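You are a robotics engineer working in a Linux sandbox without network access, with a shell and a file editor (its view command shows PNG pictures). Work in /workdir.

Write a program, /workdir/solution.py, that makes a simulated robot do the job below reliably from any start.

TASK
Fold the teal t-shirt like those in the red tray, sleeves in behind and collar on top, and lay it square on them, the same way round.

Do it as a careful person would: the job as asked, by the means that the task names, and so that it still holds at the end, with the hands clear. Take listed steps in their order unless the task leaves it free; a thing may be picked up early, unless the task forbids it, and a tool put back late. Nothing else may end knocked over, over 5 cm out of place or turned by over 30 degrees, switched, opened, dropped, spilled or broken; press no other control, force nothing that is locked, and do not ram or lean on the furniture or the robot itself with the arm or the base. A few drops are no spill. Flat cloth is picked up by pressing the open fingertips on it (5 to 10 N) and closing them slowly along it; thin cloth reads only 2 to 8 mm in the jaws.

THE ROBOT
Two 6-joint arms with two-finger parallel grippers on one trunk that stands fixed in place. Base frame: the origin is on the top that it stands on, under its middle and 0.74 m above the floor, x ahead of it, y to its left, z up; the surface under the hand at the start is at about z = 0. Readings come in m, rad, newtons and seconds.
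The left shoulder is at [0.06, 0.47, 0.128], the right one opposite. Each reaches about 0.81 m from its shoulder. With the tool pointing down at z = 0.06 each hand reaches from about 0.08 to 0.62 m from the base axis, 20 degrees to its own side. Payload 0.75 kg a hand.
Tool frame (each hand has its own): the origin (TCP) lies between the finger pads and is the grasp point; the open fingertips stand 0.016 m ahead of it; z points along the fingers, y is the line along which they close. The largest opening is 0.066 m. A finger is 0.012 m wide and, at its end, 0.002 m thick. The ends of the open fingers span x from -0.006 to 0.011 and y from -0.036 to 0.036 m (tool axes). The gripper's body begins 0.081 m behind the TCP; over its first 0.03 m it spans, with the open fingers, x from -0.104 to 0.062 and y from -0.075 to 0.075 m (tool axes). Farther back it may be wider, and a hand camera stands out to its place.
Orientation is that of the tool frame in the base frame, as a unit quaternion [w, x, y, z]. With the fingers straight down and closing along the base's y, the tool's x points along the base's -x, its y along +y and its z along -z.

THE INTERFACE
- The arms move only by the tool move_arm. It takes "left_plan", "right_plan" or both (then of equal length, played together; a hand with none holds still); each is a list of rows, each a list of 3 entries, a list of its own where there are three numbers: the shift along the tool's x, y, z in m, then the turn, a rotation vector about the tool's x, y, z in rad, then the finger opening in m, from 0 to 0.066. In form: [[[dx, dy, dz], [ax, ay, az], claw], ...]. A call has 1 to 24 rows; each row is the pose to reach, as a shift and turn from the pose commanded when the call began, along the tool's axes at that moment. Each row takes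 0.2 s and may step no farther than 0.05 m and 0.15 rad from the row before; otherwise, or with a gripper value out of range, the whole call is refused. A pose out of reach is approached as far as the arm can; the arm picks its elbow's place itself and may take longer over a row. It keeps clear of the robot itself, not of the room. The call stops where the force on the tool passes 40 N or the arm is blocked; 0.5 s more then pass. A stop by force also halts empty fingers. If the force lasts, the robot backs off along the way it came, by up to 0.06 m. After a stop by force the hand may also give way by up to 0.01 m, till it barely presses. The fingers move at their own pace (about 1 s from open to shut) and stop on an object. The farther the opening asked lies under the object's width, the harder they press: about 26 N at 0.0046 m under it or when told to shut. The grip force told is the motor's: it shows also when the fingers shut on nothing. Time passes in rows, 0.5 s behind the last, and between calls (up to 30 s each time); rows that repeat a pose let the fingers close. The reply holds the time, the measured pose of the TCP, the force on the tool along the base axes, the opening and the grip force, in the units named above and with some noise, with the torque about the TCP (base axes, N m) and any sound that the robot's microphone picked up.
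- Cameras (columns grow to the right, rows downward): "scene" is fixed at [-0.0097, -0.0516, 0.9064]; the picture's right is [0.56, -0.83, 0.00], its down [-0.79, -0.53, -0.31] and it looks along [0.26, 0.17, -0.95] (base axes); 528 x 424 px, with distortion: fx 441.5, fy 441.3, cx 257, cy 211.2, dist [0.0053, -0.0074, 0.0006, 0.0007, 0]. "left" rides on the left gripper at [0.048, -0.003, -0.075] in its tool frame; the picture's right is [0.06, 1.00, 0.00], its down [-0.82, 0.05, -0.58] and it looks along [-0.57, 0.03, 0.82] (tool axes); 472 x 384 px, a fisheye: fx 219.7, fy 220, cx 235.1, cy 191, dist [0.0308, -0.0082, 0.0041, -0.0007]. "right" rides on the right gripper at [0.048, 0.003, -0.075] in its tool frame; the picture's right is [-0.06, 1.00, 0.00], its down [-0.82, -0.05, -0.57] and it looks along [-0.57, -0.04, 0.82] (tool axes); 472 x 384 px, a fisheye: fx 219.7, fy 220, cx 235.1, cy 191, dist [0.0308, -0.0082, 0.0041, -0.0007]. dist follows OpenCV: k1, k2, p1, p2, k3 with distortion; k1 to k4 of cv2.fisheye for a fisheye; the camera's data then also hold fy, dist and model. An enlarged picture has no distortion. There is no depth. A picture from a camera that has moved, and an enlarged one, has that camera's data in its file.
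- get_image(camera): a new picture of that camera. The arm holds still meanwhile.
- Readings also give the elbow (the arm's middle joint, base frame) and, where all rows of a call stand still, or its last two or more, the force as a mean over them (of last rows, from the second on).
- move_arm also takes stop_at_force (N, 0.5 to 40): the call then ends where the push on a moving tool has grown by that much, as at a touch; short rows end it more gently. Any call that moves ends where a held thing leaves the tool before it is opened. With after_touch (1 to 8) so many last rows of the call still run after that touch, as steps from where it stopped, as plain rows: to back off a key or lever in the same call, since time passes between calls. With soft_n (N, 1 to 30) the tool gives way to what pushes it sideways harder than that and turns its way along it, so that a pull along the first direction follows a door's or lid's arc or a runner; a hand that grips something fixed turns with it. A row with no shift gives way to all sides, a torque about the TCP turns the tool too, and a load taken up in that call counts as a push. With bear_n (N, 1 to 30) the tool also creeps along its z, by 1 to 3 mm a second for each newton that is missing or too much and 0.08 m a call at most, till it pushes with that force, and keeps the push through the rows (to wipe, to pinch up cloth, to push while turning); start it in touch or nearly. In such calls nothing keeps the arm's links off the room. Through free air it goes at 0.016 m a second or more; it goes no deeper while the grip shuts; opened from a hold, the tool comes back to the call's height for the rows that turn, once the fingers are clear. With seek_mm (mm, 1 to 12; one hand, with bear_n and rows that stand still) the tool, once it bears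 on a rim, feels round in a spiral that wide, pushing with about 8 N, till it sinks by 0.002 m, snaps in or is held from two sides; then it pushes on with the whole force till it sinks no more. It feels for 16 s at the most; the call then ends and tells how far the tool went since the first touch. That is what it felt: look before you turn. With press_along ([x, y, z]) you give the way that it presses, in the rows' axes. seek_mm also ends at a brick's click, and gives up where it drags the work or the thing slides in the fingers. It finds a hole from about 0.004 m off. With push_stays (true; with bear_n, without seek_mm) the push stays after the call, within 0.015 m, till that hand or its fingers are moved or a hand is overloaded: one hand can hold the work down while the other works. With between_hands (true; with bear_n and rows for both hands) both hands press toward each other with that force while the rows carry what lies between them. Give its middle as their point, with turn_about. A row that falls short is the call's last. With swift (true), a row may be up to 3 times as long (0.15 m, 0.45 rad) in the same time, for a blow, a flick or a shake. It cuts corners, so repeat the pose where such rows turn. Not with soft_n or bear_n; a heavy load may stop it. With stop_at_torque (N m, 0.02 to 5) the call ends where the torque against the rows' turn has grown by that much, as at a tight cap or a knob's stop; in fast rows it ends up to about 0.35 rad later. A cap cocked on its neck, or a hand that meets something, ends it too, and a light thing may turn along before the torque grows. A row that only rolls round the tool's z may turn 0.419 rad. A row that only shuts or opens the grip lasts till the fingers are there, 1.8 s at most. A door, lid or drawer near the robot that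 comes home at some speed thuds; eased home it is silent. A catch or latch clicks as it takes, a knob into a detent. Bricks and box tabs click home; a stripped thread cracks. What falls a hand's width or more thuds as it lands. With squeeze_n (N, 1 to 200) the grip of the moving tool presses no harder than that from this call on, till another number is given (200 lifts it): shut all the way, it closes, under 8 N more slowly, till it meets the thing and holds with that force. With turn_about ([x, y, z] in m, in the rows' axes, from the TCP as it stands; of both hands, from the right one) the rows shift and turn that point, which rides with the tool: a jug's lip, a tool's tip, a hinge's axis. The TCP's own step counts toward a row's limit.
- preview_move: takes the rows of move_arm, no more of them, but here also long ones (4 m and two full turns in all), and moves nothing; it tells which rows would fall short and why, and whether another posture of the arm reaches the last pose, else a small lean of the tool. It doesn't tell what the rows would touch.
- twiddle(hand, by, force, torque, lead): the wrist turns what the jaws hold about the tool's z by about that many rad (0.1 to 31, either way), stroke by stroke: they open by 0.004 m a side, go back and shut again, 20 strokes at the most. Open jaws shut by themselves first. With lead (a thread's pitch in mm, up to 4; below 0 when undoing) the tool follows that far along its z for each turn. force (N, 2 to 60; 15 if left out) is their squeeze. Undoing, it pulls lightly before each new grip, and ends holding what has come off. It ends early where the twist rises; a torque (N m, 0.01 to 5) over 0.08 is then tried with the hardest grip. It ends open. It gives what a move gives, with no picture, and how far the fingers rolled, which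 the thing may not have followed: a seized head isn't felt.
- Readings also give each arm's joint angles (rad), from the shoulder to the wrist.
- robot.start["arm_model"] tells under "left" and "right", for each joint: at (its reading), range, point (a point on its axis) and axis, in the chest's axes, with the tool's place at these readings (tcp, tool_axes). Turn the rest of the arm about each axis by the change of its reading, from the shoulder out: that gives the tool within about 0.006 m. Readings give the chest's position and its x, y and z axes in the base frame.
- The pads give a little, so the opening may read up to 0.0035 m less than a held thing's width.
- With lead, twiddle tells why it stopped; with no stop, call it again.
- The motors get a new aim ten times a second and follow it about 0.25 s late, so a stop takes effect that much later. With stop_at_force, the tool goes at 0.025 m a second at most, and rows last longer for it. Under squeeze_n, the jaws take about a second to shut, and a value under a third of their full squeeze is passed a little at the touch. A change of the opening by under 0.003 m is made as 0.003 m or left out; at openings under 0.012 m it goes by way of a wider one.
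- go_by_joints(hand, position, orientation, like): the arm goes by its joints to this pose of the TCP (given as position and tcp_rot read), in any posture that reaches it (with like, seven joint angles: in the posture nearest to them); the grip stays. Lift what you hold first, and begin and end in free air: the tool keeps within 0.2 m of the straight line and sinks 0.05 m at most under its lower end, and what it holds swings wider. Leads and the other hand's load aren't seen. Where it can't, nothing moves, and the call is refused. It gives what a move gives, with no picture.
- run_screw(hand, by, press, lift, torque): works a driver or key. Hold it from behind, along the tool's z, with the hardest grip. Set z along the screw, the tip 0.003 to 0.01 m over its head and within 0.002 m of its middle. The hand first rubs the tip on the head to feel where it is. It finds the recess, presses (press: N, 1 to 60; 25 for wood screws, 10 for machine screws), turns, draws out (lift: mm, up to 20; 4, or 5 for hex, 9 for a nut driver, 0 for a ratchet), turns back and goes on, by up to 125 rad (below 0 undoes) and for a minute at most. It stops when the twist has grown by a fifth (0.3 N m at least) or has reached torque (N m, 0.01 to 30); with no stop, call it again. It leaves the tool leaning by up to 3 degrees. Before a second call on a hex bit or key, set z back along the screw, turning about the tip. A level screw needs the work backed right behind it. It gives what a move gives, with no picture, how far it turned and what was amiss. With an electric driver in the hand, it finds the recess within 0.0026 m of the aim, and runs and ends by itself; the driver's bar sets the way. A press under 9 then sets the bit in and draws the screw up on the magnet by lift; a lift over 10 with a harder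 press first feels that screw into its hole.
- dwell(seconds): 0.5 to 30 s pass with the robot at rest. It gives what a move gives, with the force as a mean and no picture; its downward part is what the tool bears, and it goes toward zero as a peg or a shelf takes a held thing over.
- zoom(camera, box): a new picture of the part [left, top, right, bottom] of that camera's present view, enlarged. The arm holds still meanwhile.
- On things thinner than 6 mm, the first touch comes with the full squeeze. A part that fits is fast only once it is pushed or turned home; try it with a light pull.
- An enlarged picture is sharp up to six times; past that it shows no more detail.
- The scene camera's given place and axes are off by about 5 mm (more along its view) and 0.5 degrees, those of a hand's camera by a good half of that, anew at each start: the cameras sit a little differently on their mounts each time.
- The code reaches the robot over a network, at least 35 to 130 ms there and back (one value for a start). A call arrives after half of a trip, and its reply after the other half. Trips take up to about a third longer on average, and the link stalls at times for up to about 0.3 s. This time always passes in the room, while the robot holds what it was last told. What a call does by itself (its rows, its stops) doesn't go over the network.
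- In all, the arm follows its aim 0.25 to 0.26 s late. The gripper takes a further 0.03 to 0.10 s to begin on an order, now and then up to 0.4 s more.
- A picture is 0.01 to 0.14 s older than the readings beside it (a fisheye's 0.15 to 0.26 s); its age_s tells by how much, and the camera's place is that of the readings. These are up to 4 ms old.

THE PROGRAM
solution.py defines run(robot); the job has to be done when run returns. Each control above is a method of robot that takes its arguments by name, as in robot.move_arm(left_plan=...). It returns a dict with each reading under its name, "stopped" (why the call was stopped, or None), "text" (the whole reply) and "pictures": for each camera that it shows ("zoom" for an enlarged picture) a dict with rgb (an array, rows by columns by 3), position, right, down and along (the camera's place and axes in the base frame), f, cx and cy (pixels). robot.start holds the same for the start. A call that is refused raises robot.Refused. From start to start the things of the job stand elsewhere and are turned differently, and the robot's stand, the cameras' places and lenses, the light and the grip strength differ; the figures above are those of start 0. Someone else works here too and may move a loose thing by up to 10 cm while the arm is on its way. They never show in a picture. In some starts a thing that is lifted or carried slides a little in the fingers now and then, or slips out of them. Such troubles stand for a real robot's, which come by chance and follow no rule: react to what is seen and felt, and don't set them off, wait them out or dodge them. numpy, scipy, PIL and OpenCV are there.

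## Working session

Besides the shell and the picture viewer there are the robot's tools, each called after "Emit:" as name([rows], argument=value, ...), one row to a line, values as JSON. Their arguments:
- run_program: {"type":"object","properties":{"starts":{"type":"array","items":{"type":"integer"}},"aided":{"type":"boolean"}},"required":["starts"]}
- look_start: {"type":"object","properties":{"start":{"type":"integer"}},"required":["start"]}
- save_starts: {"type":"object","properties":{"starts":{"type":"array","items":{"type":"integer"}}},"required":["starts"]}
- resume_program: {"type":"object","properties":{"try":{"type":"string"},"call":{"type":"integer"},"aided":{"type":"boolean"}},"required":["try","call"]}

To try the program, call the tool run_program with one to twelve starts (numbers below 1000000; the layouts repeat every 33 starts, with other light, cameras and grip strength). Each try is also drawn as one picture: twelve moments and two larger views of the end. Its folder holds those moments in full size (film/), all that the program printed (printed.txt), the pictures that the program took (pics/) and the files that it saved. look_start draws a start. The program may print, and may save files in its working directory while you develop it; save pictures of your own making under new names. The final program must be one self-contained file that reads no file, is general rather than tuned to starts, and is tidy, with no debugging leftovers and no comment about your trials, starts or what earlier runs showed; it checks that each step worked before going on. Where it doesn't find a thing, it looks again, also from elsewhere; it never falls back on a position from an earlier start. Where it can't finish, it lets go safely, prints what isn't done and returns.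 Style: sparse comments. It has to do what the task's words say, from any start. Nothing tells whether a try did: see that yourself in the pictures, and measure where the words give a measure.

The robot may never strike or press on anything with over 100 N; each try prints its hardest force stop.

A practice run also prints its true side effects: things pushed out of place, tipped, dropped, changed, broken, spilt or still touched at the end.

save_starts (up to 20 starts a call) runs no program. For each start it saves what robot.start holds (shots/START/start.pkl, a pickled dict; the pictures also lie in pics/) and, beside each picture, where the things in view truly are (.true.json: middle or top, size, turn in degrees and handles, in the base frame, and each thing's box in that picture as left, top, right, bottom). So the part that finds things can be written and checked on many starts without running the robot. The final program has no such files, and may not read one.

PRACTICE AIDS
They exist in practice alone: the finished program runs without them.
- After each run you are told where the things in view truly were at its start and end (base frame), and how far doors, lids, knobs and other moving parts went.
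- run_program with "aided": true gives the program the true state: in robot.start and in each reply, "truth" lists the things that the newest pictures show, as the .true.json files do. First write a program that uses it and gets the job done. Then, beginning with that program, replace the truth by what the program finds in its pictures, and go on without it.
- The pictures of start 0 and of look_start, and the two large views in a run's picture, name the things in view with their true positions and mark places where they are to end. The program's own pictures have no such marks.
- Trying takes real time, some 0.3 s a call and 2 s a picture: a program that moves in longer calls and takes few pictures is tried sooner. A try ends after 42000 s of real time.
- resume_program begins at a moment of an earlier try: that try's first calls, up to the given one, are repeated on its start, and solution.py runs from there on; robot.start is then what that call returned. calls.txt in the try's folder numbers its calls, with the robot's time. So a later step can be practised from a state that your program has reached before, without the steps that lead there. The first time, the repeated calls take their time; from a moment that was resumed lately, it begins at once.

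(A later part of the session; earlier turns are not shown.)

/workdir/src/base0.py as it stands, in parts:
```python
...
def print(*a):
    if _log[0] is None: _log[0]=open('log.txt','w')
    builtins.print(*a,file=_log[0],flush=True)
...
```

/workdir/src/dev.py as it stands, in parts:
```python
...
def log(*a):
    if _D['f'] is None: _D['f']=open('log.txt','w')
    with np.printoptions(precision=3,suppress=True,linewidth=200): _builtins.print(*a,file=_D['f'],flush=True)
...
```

```bash
cd /workdir && python3 - <<'E'
import glob,re,ast
for f in sorted(glob.glob('runs/01[1-6]_*/log.txt')):
    o=[]
    for l in open(f):
        m=re.match(r"LOOK (\S+) (\S+) \d+ (\{.*\})",l)
        if m:
            d=ast.literal_eval(m.group(3))
            if d: o.append(f"{m.group(1)}:{d['top_z']}/{d['lies_open']}")
    print(f.split('/')[1],' '.join(o[1:]))
E
cat tmp/sh.py; cat tmp/pk.py; cat tmp/fake.py
```

```text
011_start17 s1:0.04/0.65 s2:0.023/0.96 fl0:0.042/0.78 fr0:0.044/0.6 fr1:0.044/0.55 fail:0.051/0.31
011_start23 s1:0.031/0.62 s2:0.031/0.84 fl0:0.035/0.71 fl1:0.034/0.71 fr0:0.037/0.52 bundle:0.054/0.38
011_start28 s1:0.033/0.62 fail:0.053/0.35
011_start29 s1:0.035/0.63 fail:0.034/0.59
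011_start4 s1:0.041/0.63 s2:0.036/0.88 fl0:0.036/0.81 fl1:0.046/0.73 fr0:0.046/0.67 fr1:0.046/0.55 fail:0.046/0.56
011_start9 s1:0.036/0.59 s2:0.034/0.83 fl0:0.056/0.76 fl1:0.056/0.65 fr0:0.055/0.59 fr1:0.055/0.52 bundle:0.05/0.32 end:0.107/0.23
012_start20 
012_start23 
012_start26 
012_start28 
012_start31 
012_start8 
013_start15 s1:0.062/0.35 fail:0.062/0.35
013_start17 s1:0.04/0.62 s2:0.028/0.96 f1_0:0.033/0.76 f1_1:0.032/0.76 f-1_0:0.045/0.58 f-1_1:0.045/0.58 f-1_2:0.045/0.57 folded:0.044/0.32 bundle:0.044/0.32 fail:0.042/0.31
013_start28 s1:0.031/0.64 s2:0.035/0.93 f1_0:0.035/0.76 f-1_0:0.04/0.58 folded:0.049/0.3 bundle:0.049/0.3 fail:0.09/0.32
013_start29 s1:0.041/0.64 s2:0.034/0.91 f1_0:0.044/0.74 f1_1:0.044/0.74 f1_2:0.044/0.74 f-1_0:0.044/0.58 folded:0.05/0.32 bundle:0.05/0.32 fail:0.073/0.45
013_start4 s1:0.038/0.64 s2:0.028/0.92 f1_0:0.043/0.74 f1_1:0.042/0.73 f-1_0:0.042/0.57 folded:0.055/0.32 bundle:0.055/0.32 fail:0.038/0.32
013_start9 s1:0.031/0.65 s2:0.039/0.92 f1_0:0.044/0.74 f-1_0:0.044/0.59 f-1_1:0.044/0.58 f-1_2:0.044/0.58 fail:0.051/0.34
014_start103 s1:0.043/0.61 s2:0.027/0.9 f1:0.037/0.73 f-1:0.037/0.54 folded:0.053/0.32 bundle:0.053/0.32
014_start108 s1:0.035/0.65 fail:0.035/0.65
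014_start114 
014_start116 s1:0.042/0.64 s2:0.03/0.95 f1:0.035/0.74 f-1:0.045/0.48 folded:0.055/0.28 bundle:0.055/0.28
014_start128 s1:0.041/0.64 s2:0.039/0.93 f1:0.044/0.72 f-1:0.044/0.52 folded:0.043/0.28 bundle:0.043/0.28
014_start129 s1:0.038/0.64 s2:0.036/0.91 f1:0.037/0.71 f-1:0.037/0.49 folded:0.058/0.28 bundle:0.058/0.28
015_start134 s1:0.033/0.65 s2:0.032/0.92 f1:0.032/0.75 f-1:0.034/0.58 folded:0.045/0.3 bundle:0.045/0.3
015_start138 s1:0.032/0.67 s2:0.031/0.91 f1:0.031/0.74 f-1:0.033/0.57 folded:0.039/0.3 bundle:0.039/0.3
015_start141 s1:0.035/0.64 s2:0.025/0.97 f1:0.041/0.76 f-1:0.039/0.57 folded:0.042/0.3 bundle:0.042/0.3
015_start146 s1:0.036/0.66 s2:0.033/0.94 f1:0.042/0.73 f-1:0.04/0.53 folded:0.053/0.29 bundle:0.053/0.29
015_start149 s1:0.043/0.62 s2:0.022/0.97 f1:0.028/0.77 f-1:0.031/0.6 folded:0.05/0.32 bundle:0.05/0.32 fail:0.104/0.48
015_start161 s1:0.035/0.66 s2:0.032/0.93 f1:0.042/0.7 f-1:0.042/0.54 folded:0.058/0.3 bundle:0.058/0.3 fail:0.056/0.3
016_start167 s1:0.035/0.63 s2:0.03/0.95 f1:0.041/0.72 f-1:0.048/0.47 near:0.048/0.49 folded:0.054/0.29 bundle:0.054/0.29
016_start171 s1:0.038/0.65 s2:0.035/0.92 f1:0.039/0.74 f-1:0.04/0.49 near:0.04/0.52 fail:0.039/0.52
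016_start174 s1:0.035/0.65 s2:0.023/0.98 f1:0.049/0.72 f-1:0.049/0.47 fail:0.049/0.47
016_start179 s1:0.033/0.66 s2:0.034/0.92 f1:0.044/0.71 f-1:0.044/0.5 near:0.044/0.5 folded:0.045/0.26 bundle:0.045/0.26 fail:0.084/0.27
016_start182 s1:0.042/0.64 s2:0.02/0.98 f1:0.043/0.73 f-1:0.047/0.47 near:0.047/0.5 folded:0.052/0.29 bundle:0.052/0.29
016_start194 s1:0.036/0.64 s2:0.033/0.93 f1:0.043/0.74 f-1:0.042/0.52 near:0.042/0.53 folded:0.045/0.29 bundle:0.045/0.29
import sys; sys.path.insert(0,'/workdir/tmp')
from rect import *
# usage: sh.py rundirglob pattern cols res [y0 y1]
run=sys.argv[1]; pat=sys.argv[2]; cols=int(sys.argv[3]); res=float(sys.argv[4]) if len(sys.argv)>4 else 0.002
k=dict(y0=float(sys.argv[5]),y1=float(sys.argv[6])) if len(sys.argv)>5 else {}
ims=[]
for r in run.split(','):
  for d in sorted(glob.glob(f'/workdir/runs/{r}'),key=lambda d:int(d.split('start')[-1])):
    fs=sorted(set(f for p in pat.split(',') for f in glob.glob(f'{d}/r*_{p}.pkl')))
    ims+=[draw(f,res=res,**k) for f in fs]
sheet(ims,cols,'/workdir/tmp/v.png'); print(len(ims))
import sys,glob; sys.path.insert(0,'/workdir/tmp')
from rect import *
# pk.py cols scale run:a-b,c ...
ims=[]
for a in sys.argv[3:]:
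    run,sel=a.split(':'); 
    for s in sel.split(','):
        if s[0].isdigit():
            lo,hi=(s.split('-')*2)[:2]; fs=[f for i in range(int(lo),int(hi)+1) for f in glob.glob(f'/workdir/runs/{run}/r{i:03d}_*.pkl')]
        else: fs=sorted(glob.glob(f'/workdir/runs/{run}/r*_{s}.pkl'))
        for f in fs:
            c,r=load(f); im=cv2.resize(c['rgb'][:,:,::-1],None,fx=float(sys.argv[2])*472/c['rgb'].shape[1],fy=float(sys.argv[2])*472/c['rgb'].shape[1],interpolation=cv2.INTER_AREA); cv2.putText(im,f.split('runs/')[1][:-4],(3,13),0,0.45,(255,255,255),1); ims.append(im)
sheet(ims,int(sys.argv[1]),'/workdir/tmp/v.png')
# kinematic stand-in: checks code paths and row limits only
import sys,pickle,json,numpy as np,os,cv2,time
from scipy.spatial.transform import Rotation as Rot
class Refused(Exception): pass
PAT=np.array([[0,0],[0.158,0],[0.159,0.255],[0.204,0.252],[0.245,0.336],[0.128,0.397],[0.06,0.424],[0.05,0.436],[0.025,0.427],[0,0.425]]); PAT=np.r_[PAT,PAT[::-1]*[-1,1]]
_g=np.stack(np.meshgrid(np.arange(-.25,.25,.0015),np.arange(0,.44,.0015)),-1).reshape(-1,2)
MAT=_g[[cv2.pointPolygonTest(PAT.astype(np.float32),tuple(map(float,p)),False)>=0 for p in _g]]
def rays(c):
    h,w=c['rgb'].shape[:2]; u,v=np.meshgrid(np.arange(w),np.arange(h)); x=(u-c['cx'])/c['f']; y=(v-c['cy'])/c['f']
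    if c.get('model')=='fisheye':
        r=np.hypot(x,y)+1e-9; t=r/(1+0.025*r*r); return np.stack([np.sin(t)*x/r,np.sin(t)*y/r,np.cos(t)],-1)
    return np.stack([x,y,1+0*x],-1)
class Fake:
    Refused=Refused
    def __init__(s,n):
        s.start=pickle.load(open(f'/workdir/shots/{n}/start.pkl','rb')); T=s.start['truth']=json.load(open(f'/workdir/shots/{n}/pics/000_scene.true.json'))['things']; s.r=dict(s.start)
        if len(T)<4: T+=[dict(T[1],name='red tray')]
        s.pile=[t for t in T if 'yellow' in t['name']][0]; a,b=np.array(T[0]['own_corners'])[2:,:2]; d=(b-a)/np.linalg.norm(b-a); n_=np.array([-d[1],d[0]])
        m=_g-[0,.22]; m=m[abs(m[:,0])/.125+abs(m[:,1])/.11<1]; s.P=(a+b)/2+m[:,:1]*d+m[:,1:]*n_; s.z=0.004; s.held={}; s.top=0; s.cam={}; s.sun=None; s.flipped=a[1]<b[1]
        for h in('left','right'):
            c=s.start['pictures'][h]; R=s.R(h); s.cam[h]=(R.inv().apply(c['position']-s.r[h+'_position']),R.inv().apply([c['right'],c['down'],c['along']]))
        s.short=[]
    def R(s,h): q=s.r[h+'_tcp_rot']; return Rot.from_quat(list(q[1:])+[q[0]])
    def tip(s,h): return np.array(s.r[h+'_position'])+s.R(h).apply([0,0,.016])
    def move_arm(s,left_plan=None,right_plan=None,**kw):
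        r=dict(s.r); k=3 if kw.get('swift') else 1; let={}
        for h,pl in (('left',left_plan),('right',right_plan)):
            if pl is None: continue
            assert 1<=len(pl)<=24
            R=s.R(h); p0=np.zeros(3); R0=Rot.identity(); P0=np.array(r[h+'_position'])
            for d,a,g in pl:
                assert np.linalg.norm(np.array(d)-p0)<=0.05*k,(d,p0); assert (R0.inv()*Rot.from_rotvec(a)).magnitude()<=0.15*k; assert 0<=g<=0.066
                p0=np.array(d); R0=Rot.from_rotvec(a); p=P0+R.apply(p0)
                w=p-0.2*(R*R0).apply([0,0,1])-[0.06,0.47*(1 if h=='left' else -1),0.128]
                if not 0.14<np.linalg.norm(w)<0.595: s.short.append((h,np.round(p,2).tolist()))
                X=(R*R0).apply([0,1,0]); off=(np.arctan2(X[1],X[0])-np.pi/2-np.arctan2(w[1],w[0])+np.pi)%(2*np.pi)-np.pi; s.roll=max(getattr(s,'roll',0),abs(off))
                F=(R*R0).apply([0,0,1]); fl=np.hypot(w[0],w[1]); fa=np.linalg.norm(w); ri=np.arctan2(w[2],fl)+np.arccos(min(1,(.306**2+fa**2-.09)/(2*.306*fa))); el=.306*np.r_[w[:2]/fl*np.cos(ri),np.sin(ri)]; be=np.arccos(min(1,(w-el)@F/np.linalg.norm(w-el)))
                if be<getattr(s,'bend',(9,))[0]: s.bend=(round(be,2),h,np.round(p,2).tolist(),round(r['time_s']))
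                if h in s.held: s.top=max(s.top,p[2])
            r[h+'_position']=list(p); q=(R*R0).as_quat(); r[h+'_tcp_rot']=[q[3],*q[:3]]; r[h+'_grip_width']=max(g,0.004); r[h+'_grip_force']=15*(g==0); n=len(pl)
            s.r=r
            if g==0 and h not in s.held: s.held[h]=(s.tip(h)[:2],s.R(h)); s.top=0
            if g>0.01 and h in s.held: let[h]=s.held.pop(h)
        if let: s.lay(let)
        r['time_s']+=n*0.2+0.6+(2 if 'squeeze_n' in kw else 0); s.r=r; return r
    def lay(s,let):
        a=np.mean([p for p,_ in let.values()],0); b=np.mean([s.tip(h)[:2] for h in let],0); h0=list(let)[0]
        t=np.radians(s.pile['yaw']); A=np.array([[np.cos(t),np.sin(t)],[-np.sin(t),np.cos(t)]]); c=np.array(s.pile['centre'][:2])
        if len(let)==1 and abs((abs((a-c)@A.T)-[.1225,.145]).max())<.012:
            w=(s.R(h0)*let[h0][1].inv()).as_rotvec()[2]; M=np.array([[np.cos(w),np.sin(w)],[-np.sin(w),np.cos(w)]])
            if s.z>.05: s.P=b+(s.P-a)@M
            for t in s.start['truth'][1:]: t['centre']=[*map(float,b+(np.array(t['centre'][:2])-a)@M),0]; t['yaw']+=np.degrees(w)
        elif len(let)==1: s.P=s.P+b-a
        elif len(let)==2 and s.tip(h0)[2]>0.055:
            m=_g[(abs(_g[:,0])<.095)&(_g[:,1]<.23)]-[0.004,.11]; s.P=c+m@A; s.z=0.06
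        elif len(let)==2 and s.top>0.28:
            v=s.tip('left')[:2]-s.tip('right')[:2]; v/=np.linalg.norm(v); u=np.array([v[1],-v[0]]); m=MAT.copy(); sun=None
            if s.top<0.45:
                m[:,1]=-abs(m[:,1]-.3)-.01; u=u*np.sign(b[0]-.3); sun=np.array([0,-.025])
            elif abs(u[1])>.8: u=-u*np.sign(u[1]*c[1]); s.flipped=False; m=m[m[:,1]<.25]
            else: u=u*np.sign(.33-b[0]); m[:,1]-=0.008; sun=np.array([0,.29]) if s.flipped else None
            s.P=b+m[:,:1]*v+m[:,1:]*u; s.sun=None if sun is None else b+sun[1]*u
        elif np.linalg.norm(b-a)>0.02:
            d=(b-a)/np.linalg.norm(b-a)
            if d[0]<-.8: s.P=s.P-.07*d; a=a-.07*d
            t=(s.P-(a+b)/2)@d; s.P=s.P-2*np.minimum(t,0)[:,None]*d
    def render(s,c):
        D=rays(c)@np.array([c['right'],c['down'],c['along']]); im=np.zeros(D.shape,np.uint8); im[:]=(190,150,110)
        hit=lambda z:(c['position']+D*((z-c['position'][2])/np.minimum(D[...,2],-1e-3))[...,None])[...,:2]
        t=np.radians(s.pile['yaw']); A=np.array([[np.cos(t),np.sin(t)],[-np.sin(t),np.cos(t)]])
        for z,w,l,col in((.012,.245,.29,(160,80,75)),(.044,.189,.229,(220,190,70))):
            im[(abs((hit(z)-s.pile['centre'][:2])@A.T)<[w/2,l/2]).all(-1)]=col
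        q=(hit(.044)-s.pile['centre'][:2])@A.T; im[(abs(np.hypot(q[...,0],q[...,1]-.102)-.057)<.003)&(q[...,1]<.1)]=(180,150,50)
        M=np.zeros((600,800),np.uint8); I=np.clip(np.round((s.P+[.2,.8])/.002).astype(int),0,[599,799]); M[I[:,0],I[:,1]]=1; M=cv2.morphologyEx(M,cv2.MORPH_CLOSE,np.ones((3,3)))
        I=np.clip(np.round((hit(s.z)+[.2,.8])/.002),0,[599,799]).astype(int); im[M[I[...,0],I[...,1]]>0]=(80,160,160)
        if s.sun is not None: im[np.linalg.norm(hit(s.z)-s.sun,axis=-1)<0.015]=(230,220,120)
        return dict(c,rgb=im)
    def get_image(s,camera):
        c=dict(s.start['pictures'][camera]); c.pop('masks',None)
        if camera!='scene':
            R=s.R(camera); c['position']=s.r[camera+'_position']+R.apply(s.cam[camera][0]); c['right'],c['down'],c['along']=R.apply(s.cam[camera][1])
        return {'stopped':None,'text':'','pictures':{camera:s.render(c)},'truth':s.start['truth']}
    def zoom(s,camera,box): r=s.get_image(camera); r['pictures']['zoom']=r['pictures'].pop(camera); return r
    def go_by_joints(s,hand,position,orientation,like): s.r=dict(s.r,**{hand+'_position':position,hand+'_tcp_rot':orientation}); return s.r
    def dwell(s,seconds): return s.r
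if __name__=='__main__':
    sys.path.insert(0,'/workdir'); import solution,shutil
    for n in sys.argv[1:]:
        shutil.rmtree(f'/tmp/fk/{n}',ignore_errors=True); os.makedirs(f'/tmp/fk/{n}'); os.chdir(f'/tmp/fk/{n}')
        if hasattr(solution,'_D'): solution._D.update(f=None,n=0,calls=0)
        f=Fake(int(n)); solution.run(f); print(n,'ok',round(f.r['time_s']),'short:',f.short[:2],len(f.short),'roll',round(f.roll,2),'bend',f.bend)
```

```bash
cd /workdir && rm -f tmp/v.png; python3 tmp/pk.py 4 0.8 016_start182:27-30,35-38 016_start194:15-18,23-26
```

```text
(no output)
```

View /workdir/tmp/v.png

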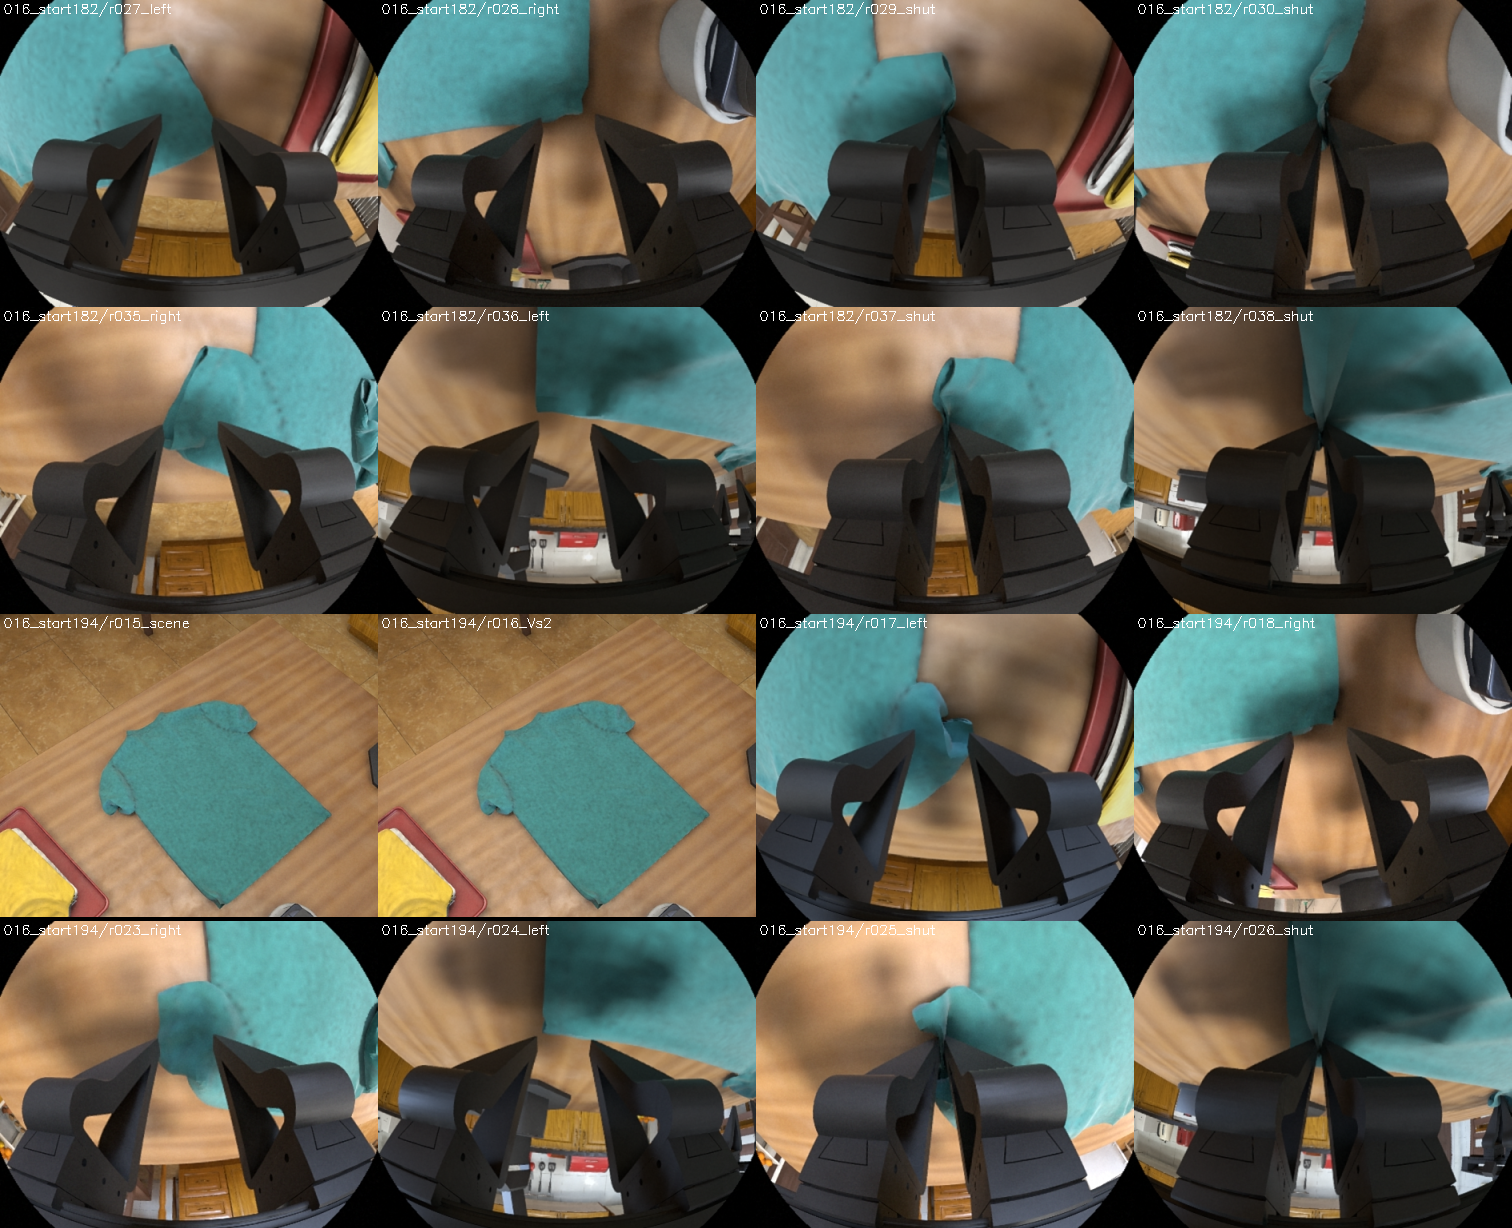

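```bash
cd /workdir && rm -f tmp/v.png; python3 tmp/pk.py 4 0.8 016_start194:51-52,laid 016_start179:51-52,laid 016_start179:down 016_start194:down; for s in 194 179; do awk '/LOOK bundle/{f=1} /INSPECT/{f=0} f' runs/016_start$s/log.txt | grep -E "^  (mv|aim|tray|TRAY)|^bundle" | cut -c1-230; done
```

```text
bundle [ 0.223 -0.069] 4.531174232944776 0.19633269465986392 0.20029635939742027
  mv111 t=142.8 w=1996 n=13  | l [0.312, 0.011, 0.063] e[-1, 2, 1] r0 F[-2, 3, 1] g41.0/0 | r [0.326, -0.134, 0.066] e[1, -2, 3] r0 F[-1, -1, 1] g40.5/0
  aim left [0.313 0.006] [-0.004 -0.006] 0.96
  aim right [ 0.325 -0.129] [ 0.    -0.008] 0.97
  mv114 t=144.4 w=2030 n=4  | l [0.31, 0.004, 0.021] e[3, -2, 10] r1 F[0, 0, 8] g41.1/1 | r [0.324, -0.137, 0.022] e[2, 5, 11] r1 F[0, -1, 11] g40.8/1
  mv115 t=147.7 w=2173 n=1  | l [0.311, 0.003, 0.02] e[4, -3, 9] r1 F[2, -1, 6] g2.2/16 | r [0.322, -0.134, 0.022] e[0, 8, 11] r2 F[-2, 0, 10] g6.1/14
  mv118 t=151.5 w=2269 n=15  | l [0.189, 0.294, 0.162] e[2, -1, 1] r1 F[2, -2, 0] g2.0/16 | r [0.195, 0.152, 0.161] e[0, -2, 0] r0 F[-2, -10, -3] g4.9/15
  mv120 t=154.2 w=2327 n=10  | l [0.45, 0.308, 0.086] e[-5, -2, 0] r1 F[-4, 0, 1] g2.0/15 | r [0.454, 0.161, 0.081] e[-3, 0, 1] r1 F[-4, -4, 1] g4.8/13
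  mv123 t=155.6 w=2366 n=1  | l [0.451, 0.308, 0.086] e[-4, -2, -1] r1 F[-3, 1, 0] g30.1/0 | r [0.455, 0.161, 0.081] e[-2, 0, 1] r0 F[-6, -8, 2] g29.8/0
  mv124 t=156.6 w=2403 n=2  | l [0.451, 0.325, 0.113] e[-3, -1, -9] r1 F[1, 0, -3] g30.1/0 | r [0.446, 0.129, 0.083] e[-2, 1, -18] r2 F[6, 6, -2] g29.8/0
  mv125 t=160.4 w=2437 n=16  | l [0.252, 0.478, 0.199] e[2, -2, -1] r1 F[3, 0, 1] g30.1/0 | r [0.249, -0.519, 0.196] e[-1, 1, -4] r1 F[-2, 0, -2] g29.8/0
  mv127 t=162.6 w=2444 n=7  | l [0.339, 0.252, 0.348] e[-3, 2, -2] r0 F[-3, 3, -3] g66.0/0
  tray [0.367 0.235] 3.1 [-0.225  0.68   0.632 -0.384  0.476  0.106 -0.646 -0.327 -0.369  0.384 -0.476 -0.335] [331, 149] 0.67
  TRAY err [ 6.518 -3.693] -0.9 [0.36, 0.239, 0.007] 94.0
bundle [ 0.235 -0.092] -5.379547762342251 0.18436481918570774 0.2062748186078486
  mv108 t=149.4 w=2092 n=13  | l [0.334, -0.027, 0.062] e[-1, 3, 0] r1 F[-4, 7, 1] g40.8/0 | r [0.328, -0.169, 0.066] e[2, 2, 4] r1 F[0, -1, 1] g40.4/0
  aim left [ 0.331 -0.033] [0.004 0.002] 0.96
  aim right [ 0.324 -0.168] [-0.002  0.004] 0.93
  mv111 t=151.1 w=2130 n=4  | l [0.337, -0.029, 0.026] e[1, -4, 15] r1 F[1, 1, 12] g41.2/2 | r [0.324, -0.168, 0.019] e[3, 3, 8] r1 F[0, 0, 7] g40.8/1
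  mv112 t=153.9 w=2220 n=1  | l [0.334, -0.032, 0.027] e[-2, -7, 16] r2 F[-2, 1, 14] g7.2/19 | r [0.319, -0.163, 0.02] e[-2, 7, 9] r1 F[-2, 0, 13] g10.8/12
  mv115 t=157.9 w=2318 n=15  | l [0.201, 0.242, 0.177] e[1, -2, 1] r0 F[2, -3, 1] g7.2/18 | r [0.2, 0.108, 0.177] e[0, -2, 0] r0 F[-2, -8, -2] g6.4/13
  mv117 t=160.8 w=2410 n=10  | l [0.463, 0.243, 0.086] e[-4, -1, 0] r1 F[-4, 1, -1] g7.2/18 | r [0.46, 0.105, 0.085] e[-4, 0, 1] r1 F[-4, -4, 0] g6.4/14
  mv120 t=162.0 w=2453 n=1  | l [0.464, 0.244, 0.086] e[-3, 0, -1] r1 F[-4, 2, 1] g30.0/0 | r [0.461, 0.106, 0.086] e[-3, 2, 2] r0 F[-3, -4, 0] g30.4/0
  mv121 t=163.0 w=2475 n=2  | l [0.465, 0.261, 0.111] e[-3, 0, -12] r2 F[0, -1, -3] g30.0/0 | r [0.455, 0.079, 0.1] e[-1, 1, -13] r1 F[8, 9, 0] g30.4/0
  mv122 t=166.4 w=2499 n=14  | l [0.251, 0.479, 0.2] e[1, -1, 0] r1 F[3, 0, 1] g30.0/0 | r [0.248, -0.522, 0.199] e[-2, -2, -1] r1 F[-3, 1, -3] g30.4/0
  mv124 t=168.8 w=2506 n=8  | l [0.342, 0.204, 0.348] e[-2, 2, -2] r0 F[-4, 4, -5] g66.0/0
  tray [0.37  0.178] 0.1 [ 1.06  -0.011 -0.752 -0.695 -0.174 -0.549  0.239  0.136  0.051  0.696  0.175 -0.618] [281, 406] 0.56
  TRAY err [-5.707 -4.553] -0.9 [0.376, 0.183, 0.007] 91.0
```

View /workdir/tmp/v.png

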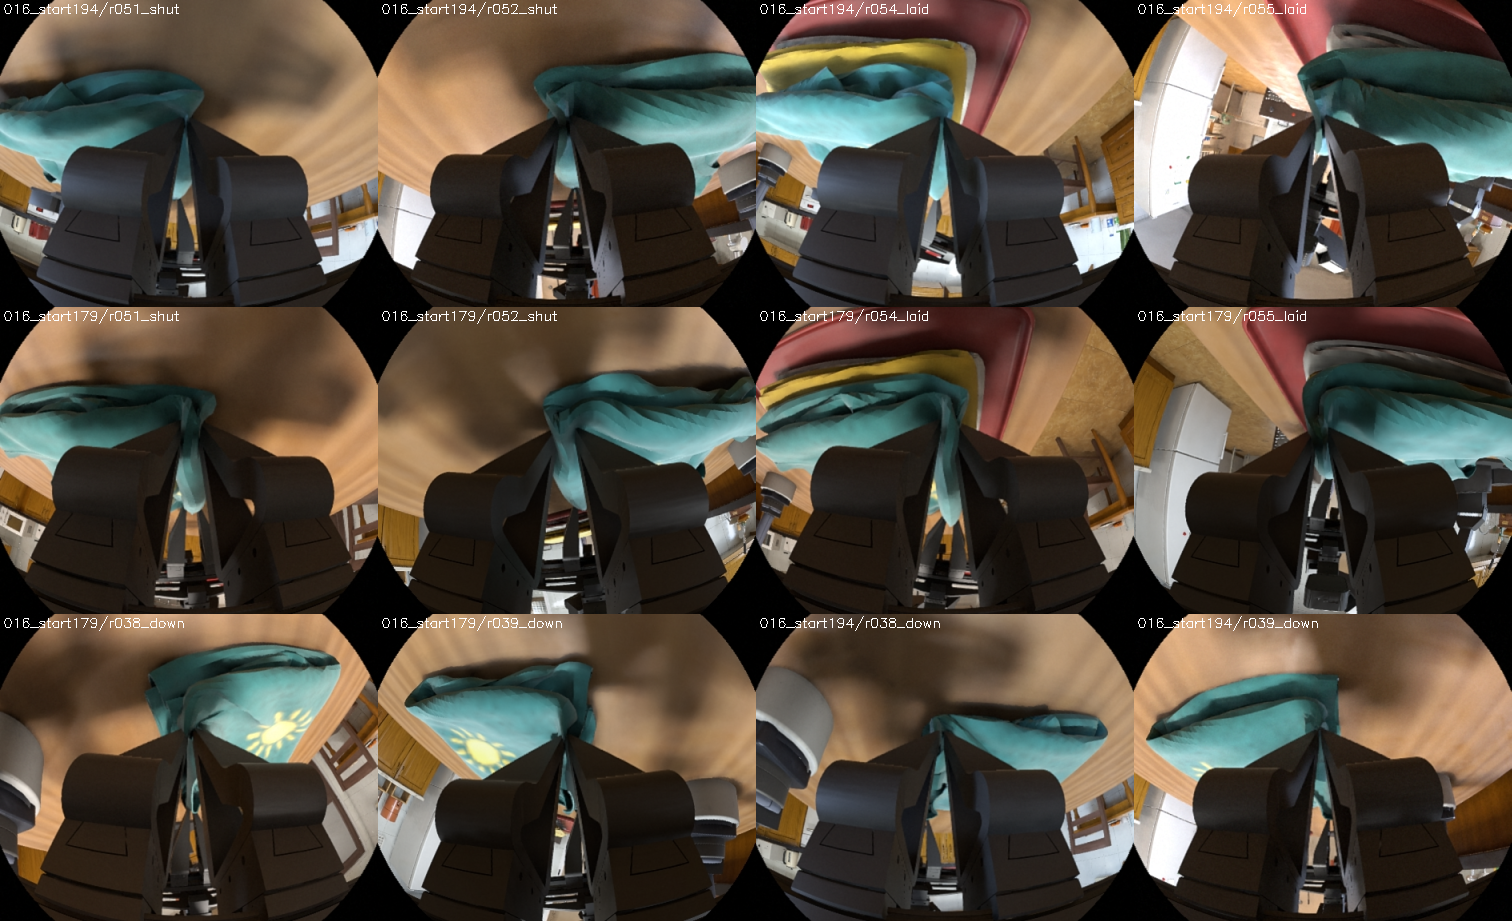

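```bash
cd /workdir && rm -f tmp/v.png; ls runs/015_start134 | grep _V | tr '\n' ' '; python3 tmp/sh.py '015_start134,015_start138,015_start141,015_start149,013_start17,013_start28,013_start4,013_start29' 'Vh*,Vf1,Vf-1,Vf1_0,Vf-1_0' 6 0.0017 -0.37 0.1; sed -n '/def fold_side/,/def fold_up/p' old/src015/job.py; cat exp/e9.py; sed -n '/def fold_side/,/def fold_up/p' old/src013/job.py
```

```text
r004_Vs0.pkl r010_Vs1.pkl r016_Vs2.pkl r023_Vf1.pkl r030_Vf-1.pkl r037_Vfolded.pkl r044_Vbundle.pkl 20
    def fold_side(self, view, frame, side):
        """Turns one side over by its sleeve and its corner of the hem."""
        if V['side'] == 'twice':
            self.turn_in(view, frame, side, hem_edge(view, frame, side * 0.125) + V['hu'], HEM_FOLD)
            shot(self, 'scene', 'ear')  #DEV
            self.turn_in(view, frame, side, V['su'], FOLD, 0.03)
            return
        near, far = HANDS[::side]
        sleeve, corner = side_edge(view, frame, side, V['su']), side_edge(view, frame, side, 0.03) - 0.011
        low = hem_edge(view, frame, side * (corner - 0.005)) + 0.028 - JAWS / 2
        spots = {near: (frame.point((side * (sleeve - BITE + JAWS / 2), V['su'])), frame.across),
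                 far: (frame.point((side * corner, low)), frame.up)}
        ends = {near: frame.point((side * (2 * FOLD - sleeve + BITE + 0.012), V['su'])),
                far: frame.point((side * (2 * HEM_FOLD - corner + 0.022), low))}
        offsets = self.pinch(view, spots, JAWS)
        self.carry({hand: arc(self.tip(hand)[:2], ends[hand] + offsets[hand],
                              0.3 * np.linalg.norm(ends[hand] - spots[hand][0]), 0.014 if hand == near else 0.035) for hand in HANDS}, step=0.035)
        self.release(HANDS, 0.03)

    def fold_up(self, view, frame):
def run(robot):
    A=Job(robot); T=robot.start['truth']; _D['truth']=T
    V.update(zip(('side','y','hu','su','short','inside','opening','tilt'),pick(T,{
      17:('twice',.1,.025,.315,.025,.014,.05,.1),9:('twice',.1,.04,.315,.02,.010,.044,.1),2:('twice',.1,.025,.29,.03,.016,.056,.05),
      29:('two',.055,0,.315,.02,.014,.05,.18),14:('two',.055,0,.3,.025,.012,.05,0),6:('twice',.1,.025,.3,.015,.014,.05,.1)}))); log(V)
    try:
        A.park(); A.astray.add('right'); A.park()
        A.work()
    except Setback as e:
        log('SETBACK',e,A.reading['text']); print('setback',e); A.grip(HANDS,0.04); look(A,'fail')
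    A.park()
    def fold_side(self, view, frame, side, up):
        """Takes the side's edge at up and turns it over the fold line."""
        edge = side_edge(view, frame, side, up)
        start = frame.point((side * (edge - BITE + JAWS / 2), up))
        end = frame.point((side * (2 * FOLD - edge + BITE + 0.012), up + (0.06 * 2 * (edge - BITE - FOLD) if up > 0.2 else 0)))
        hand = "left" if side * frame.across[1] > 0 else "right"
        offset = self.pinch(view, {hand: (start, frame.across)}, JAWS)[hand]
        try:
            self.carry({hand: arc(self.tip(hand)[:2], end + offset, V['rise'] * np.linalg.norm(end - start), 0.014)}, step=0.035)
        finally:
            self.release([hand], 0.02)

    def fold_up(self, view, frame):
```

View /workdir/tmp/v.png

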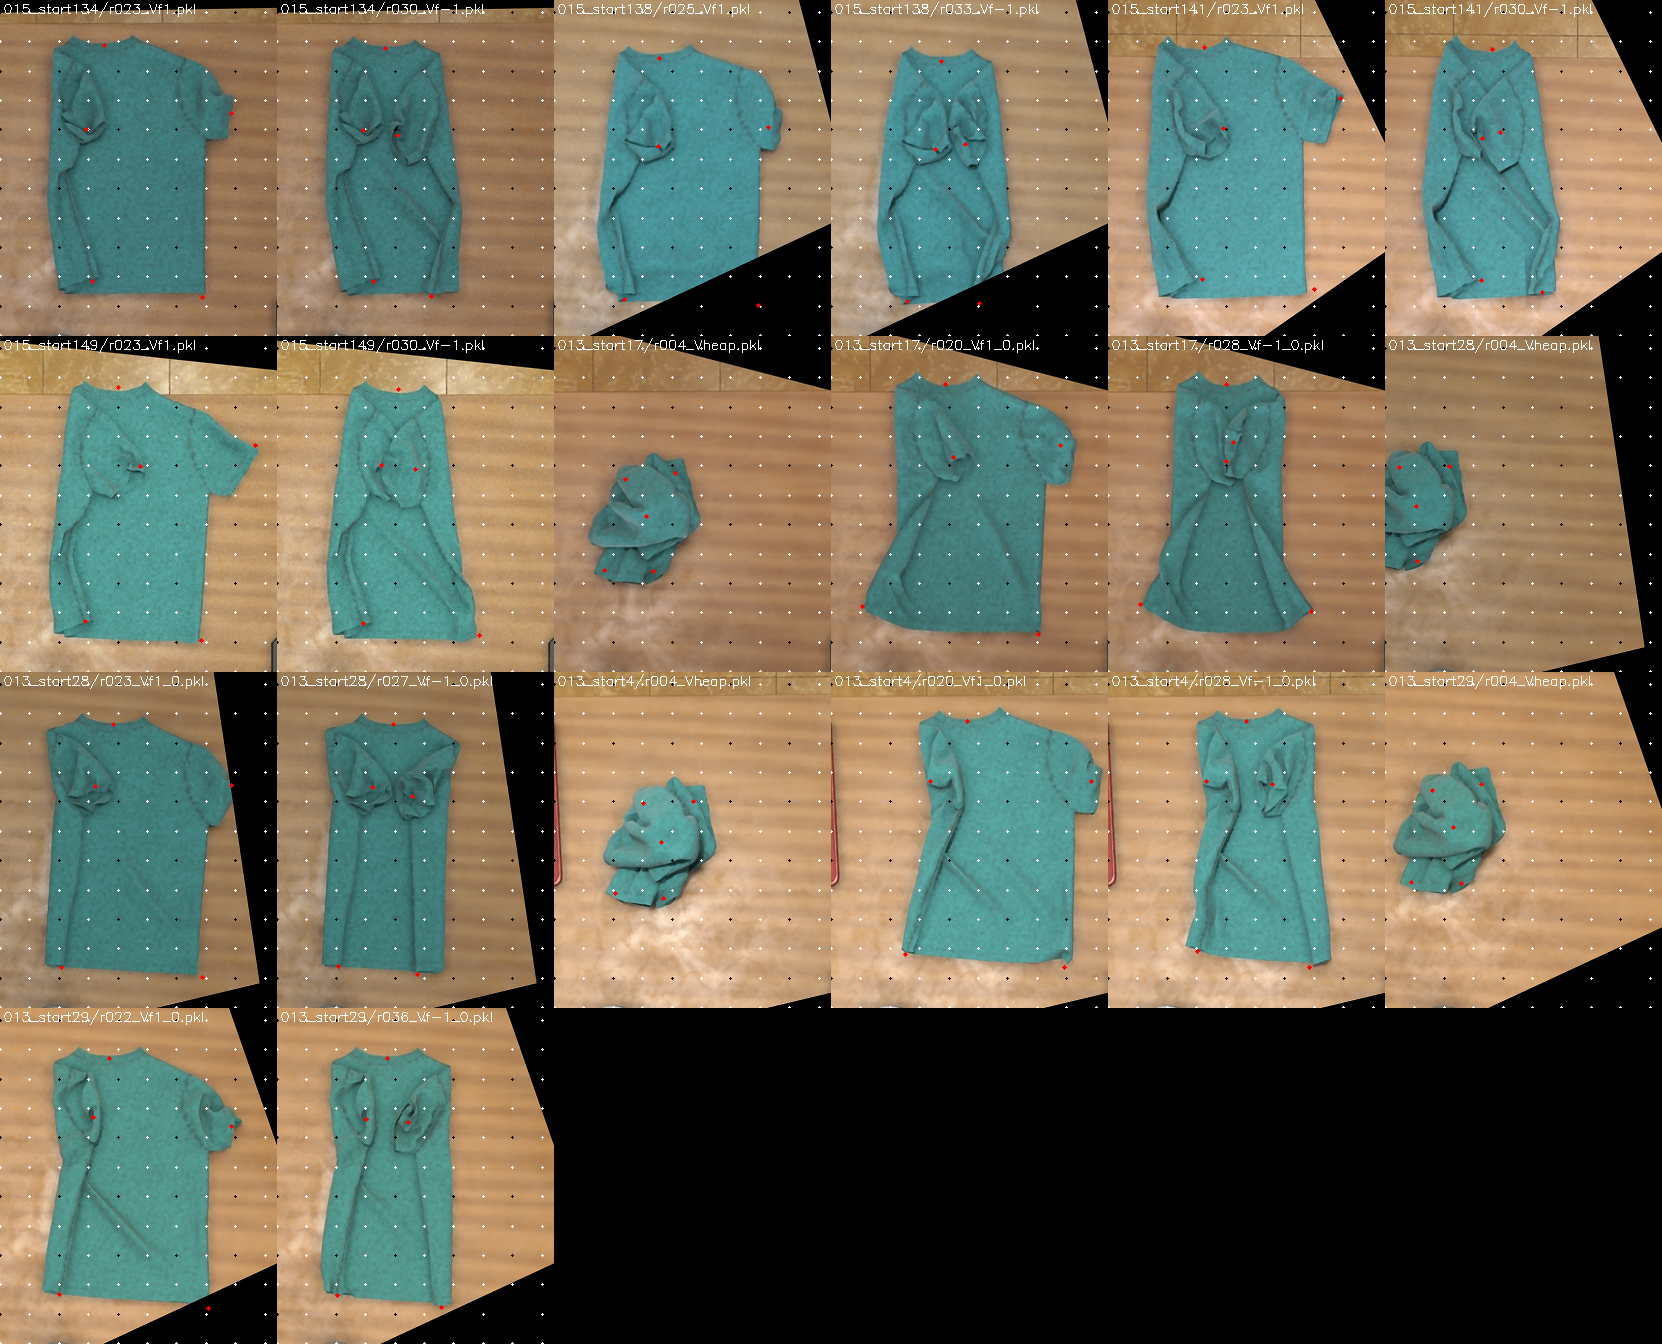

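```bash
cd /workdir && ls exp; cat exp/e7.py; sed -n '/def turn_in/,/def fold_side/p' old/src015/job.py; head -1 runs/013_*/log.txt | cut -c1-200; grep -H edges runs/013_*/log.txt runs/015_*/log.txt | cut -c1-150; rm -f tmp/v.png; python3 tmp/sh.py '015_start134,015_start138,015_start141,015_start149' 'ear' 4 0.0017 -0.4 0.25
```

```text
common.py
common2.py
e1.py
e10.py
e2.py
e3.py
e4.py
e5.py
e6.py
e7.py
e8.py
e9.py
t1.py


V={}
def terr(fr):
    t=truth('tray')
    if t: log('  TRAY err',1000*(fr.origin-t['centre'][:2]),np.degrees(wrap(fr.turn-np.radians(t['yaw']+90))).round(1),t['centre'],t['yaw'])
def look(A,name,h=0.004):
    view=A.survey(h); log('LOOK',name,round(view.area,4),len(view.pictures),{k:v for k,v in (truth() or {}).items() if k in('own_corners','neck','top_z','lies_open')}); keep(A,{'pictures':{'scene':{k:v for k,v in view.pictures[0].items() if k!='masks'}},'truth':_D['truth']},'V'+name); _D['calls']-=1; return view
def run(robot):
    A=Job(robot); T=robot.start['truth']; _D['truth']=T
    V.update(zip(('lay','rise','grasp','stroke'),{0.306:('old',.4,'along',0),0.257:('high',.4,'along',1),0.323:('swift',.4,'across',0),0.348:('high',.32,'across',1),0.324:('swift',.32,'along',0),0.225:('old',.4,'along',1)}[T[0]['centre'][0]])); log(V)
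    try: A.work()
    except Setback as e:
        log('SETBACK',e,A.reading['text']); print('setback',e); A.grip(HANDS,0.04); look(A,'fail')
    A.park()
    def turn_in(self, view, frame, side, up, line, slant=0.0):
        """Takes the side's edge at up and turns it over the line."""
        hand, edge = HANDS[::side][0], side_edge(view, frame, side, up)
        start = frame.point((side * (edge - BITE + JAWS / 2), up))
        end = frame.point((side * (2 * line - edge + BITE + 0.012), up - slant * 2 * (edge - BITE - line)))
        offset = self.pinch(view, {hand: (start, frame.across)}, JAWS)[hand]
        self.carry({hand: arc(self.tip(hand)[:2], end + offset, 0.33 * np.linalg.norm(end - start), 0.016)}, step=0.035)
        self.release([hand], 0.02)

    def fold_side(self, view, frame, side):
==> runs/013_start15/log.txt <==
{'lay': 'old', 'rise': 0.4, 'grasp': 'along', 'stroke': 1}

==> runs/013_start17/log.txt <==
{'lay': 'old', 'rise': 0.4, 'grasp': 'along', 'stroke': 0}

==> runs/013_start28/log.txt <==
{'lay': 'swift', 'rise': 0.32, 'grasp': 'along', 'stroke': 0}

==> runs/013_start29/log.txt <==
{'lay': 'high', 'rise': 0.32, 'grasp': 'across', 'stroke': 1}

==> runs/013_start4/log.txt <==
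{'lay': 'swift', 'rise': 0.4, 'grasp': 'across', 'stroke': 0}

==> runs/013_start9/log.txt <==
{'lay': 'high', 'rise': 0.4, 'grasp': 'along', 'stroke': 1}
runs/013_start17/log.txt:  edges 1 [0.148 0.15  0.157 0.226 0.192]
runs/013_start17/log.txt:  edges 1 [0.119 0.122 0.089 0.092 0.094]
runs/013_start17/log.txt:  edges 1 [0.113 0.114 0.095 0.094 0.094]
runs/013_start17/log.txt:  edges -1 [0.157 0.157 0.16  0.209 0.179]
runs/013_start17/log.txt:  edges -1 [0.127 0.107 0.094 0.093 0.099]
runs/013_start17/log.txt:  edges -1 [0.122 0.109 0.095 0.093 0.099]
runs/013_start28/log.txt:  edges 1 [0.143 0.155 0.157 0.213 0.185]
runs/013_start28/log.txt:  edges 1 [0.104 0.105 0.101 0.097 0.114]
runs/013_start28/log.txt:  edges -1 [0.155 0.156 0.161 0.2   0.171]
runs/013_start28/log.txt:  edges -1 [0.103 0.1   0.098 0.098 0.111]
runs/013_start29/log.txt:  edges 1 [0.155 0.156 0.158 0.19  0.188]
runs/013_start29/log.txt:  edges 1 [0.124 0.116 0.096 0.097 0.1  ]
runs/013_start29/log.txt:  edges 1 [0.12  0.118 0.1   0.099 0.1  ]
runs/013_start29/log.txt:  edges -1 [0.148 0.151 0.155 0.202 0.157]
runs/013_start29/log.txt:  edges -1 [0.098 0.099 0.103 0.098 0.102]
runs/013_start4/log.txt:  edges 1 [0.149 0.155 0.157 0.181 0.186]
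runs/013_start4/log.txt:  edges 1 [0.103 0.131 0.101 0.083 0.093]
runs/013_start4/log.txt:  edges 1 [0.088 0.113 0.103 0.085 0.093]
runs/013_start4/log.txt:  edges -1 [0.142 0.149 0.158 0.204 0.178]
runs/013_start4/log.txt:  edges -1 [0.11  0.111 0.105 0.1   0.107]
runs/013_start9/log.txt:  edges 1 [0.149 0.157 0.157 0.188 0.168]
runs/013_start9/log.txt:  edges 1 [0.106 0.105 0.097 0.094 0.092]
runs/013_start9/log.txt:  edges -1 [0.153 0.154 0.16  0.2   0.167]
runs/013_start9/log.txt:  edges -1 [0.135 0.12  0.1   0.1   0.101]
runs/013_start9/log.txt:  edges -1 [0.125 0.112 0.102 0.1   0.101]
runs/015_start134/log.txt:  edges 1 [0.098 0.107 0.108 0.103 0.099]
runs/015_start134/log.txt:  edges -1 [0.113 0.117 0.114 0.104 0.096]
runs/015_start138/log.txt:  edges 1 [0.104 0.117 0.113 0.106 0.093]
runs/015_start138/log.txt:  edges -1 [0.105 0.11  0.106 0.095 0.084]
runs/015_start141/log.txt:  edges 1 [0.101 0.107 0.108 0.098 0.09 ]
runs/015_start141/log.txt:  edges -1 [0.106 0.114 0.105 0.097 0.087]
runs/015_start146/log.txt:  edges 1 [0.096 0.093 0.087 0.087 0.093]
runs/015_start146/log.txt:  edges -1 [0.082 0.094 0.104 0.104 0.11 ]
runs/015_start149/log.txt:  edges 1 [0.105 0.114 0.105 0.097 0.09 ]
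runs/015_start149/log.txt:  edges -1 [0.14  0.121 0.102 0.09  0.079]
runs/015_start161/log.txt:  edges 1 [0.062 0.068 0.096 0.096 0.094]
runs/015_start161/log.txt:  edges -1 [0.093 0.111 0.111 0.111 0.113]
8
```

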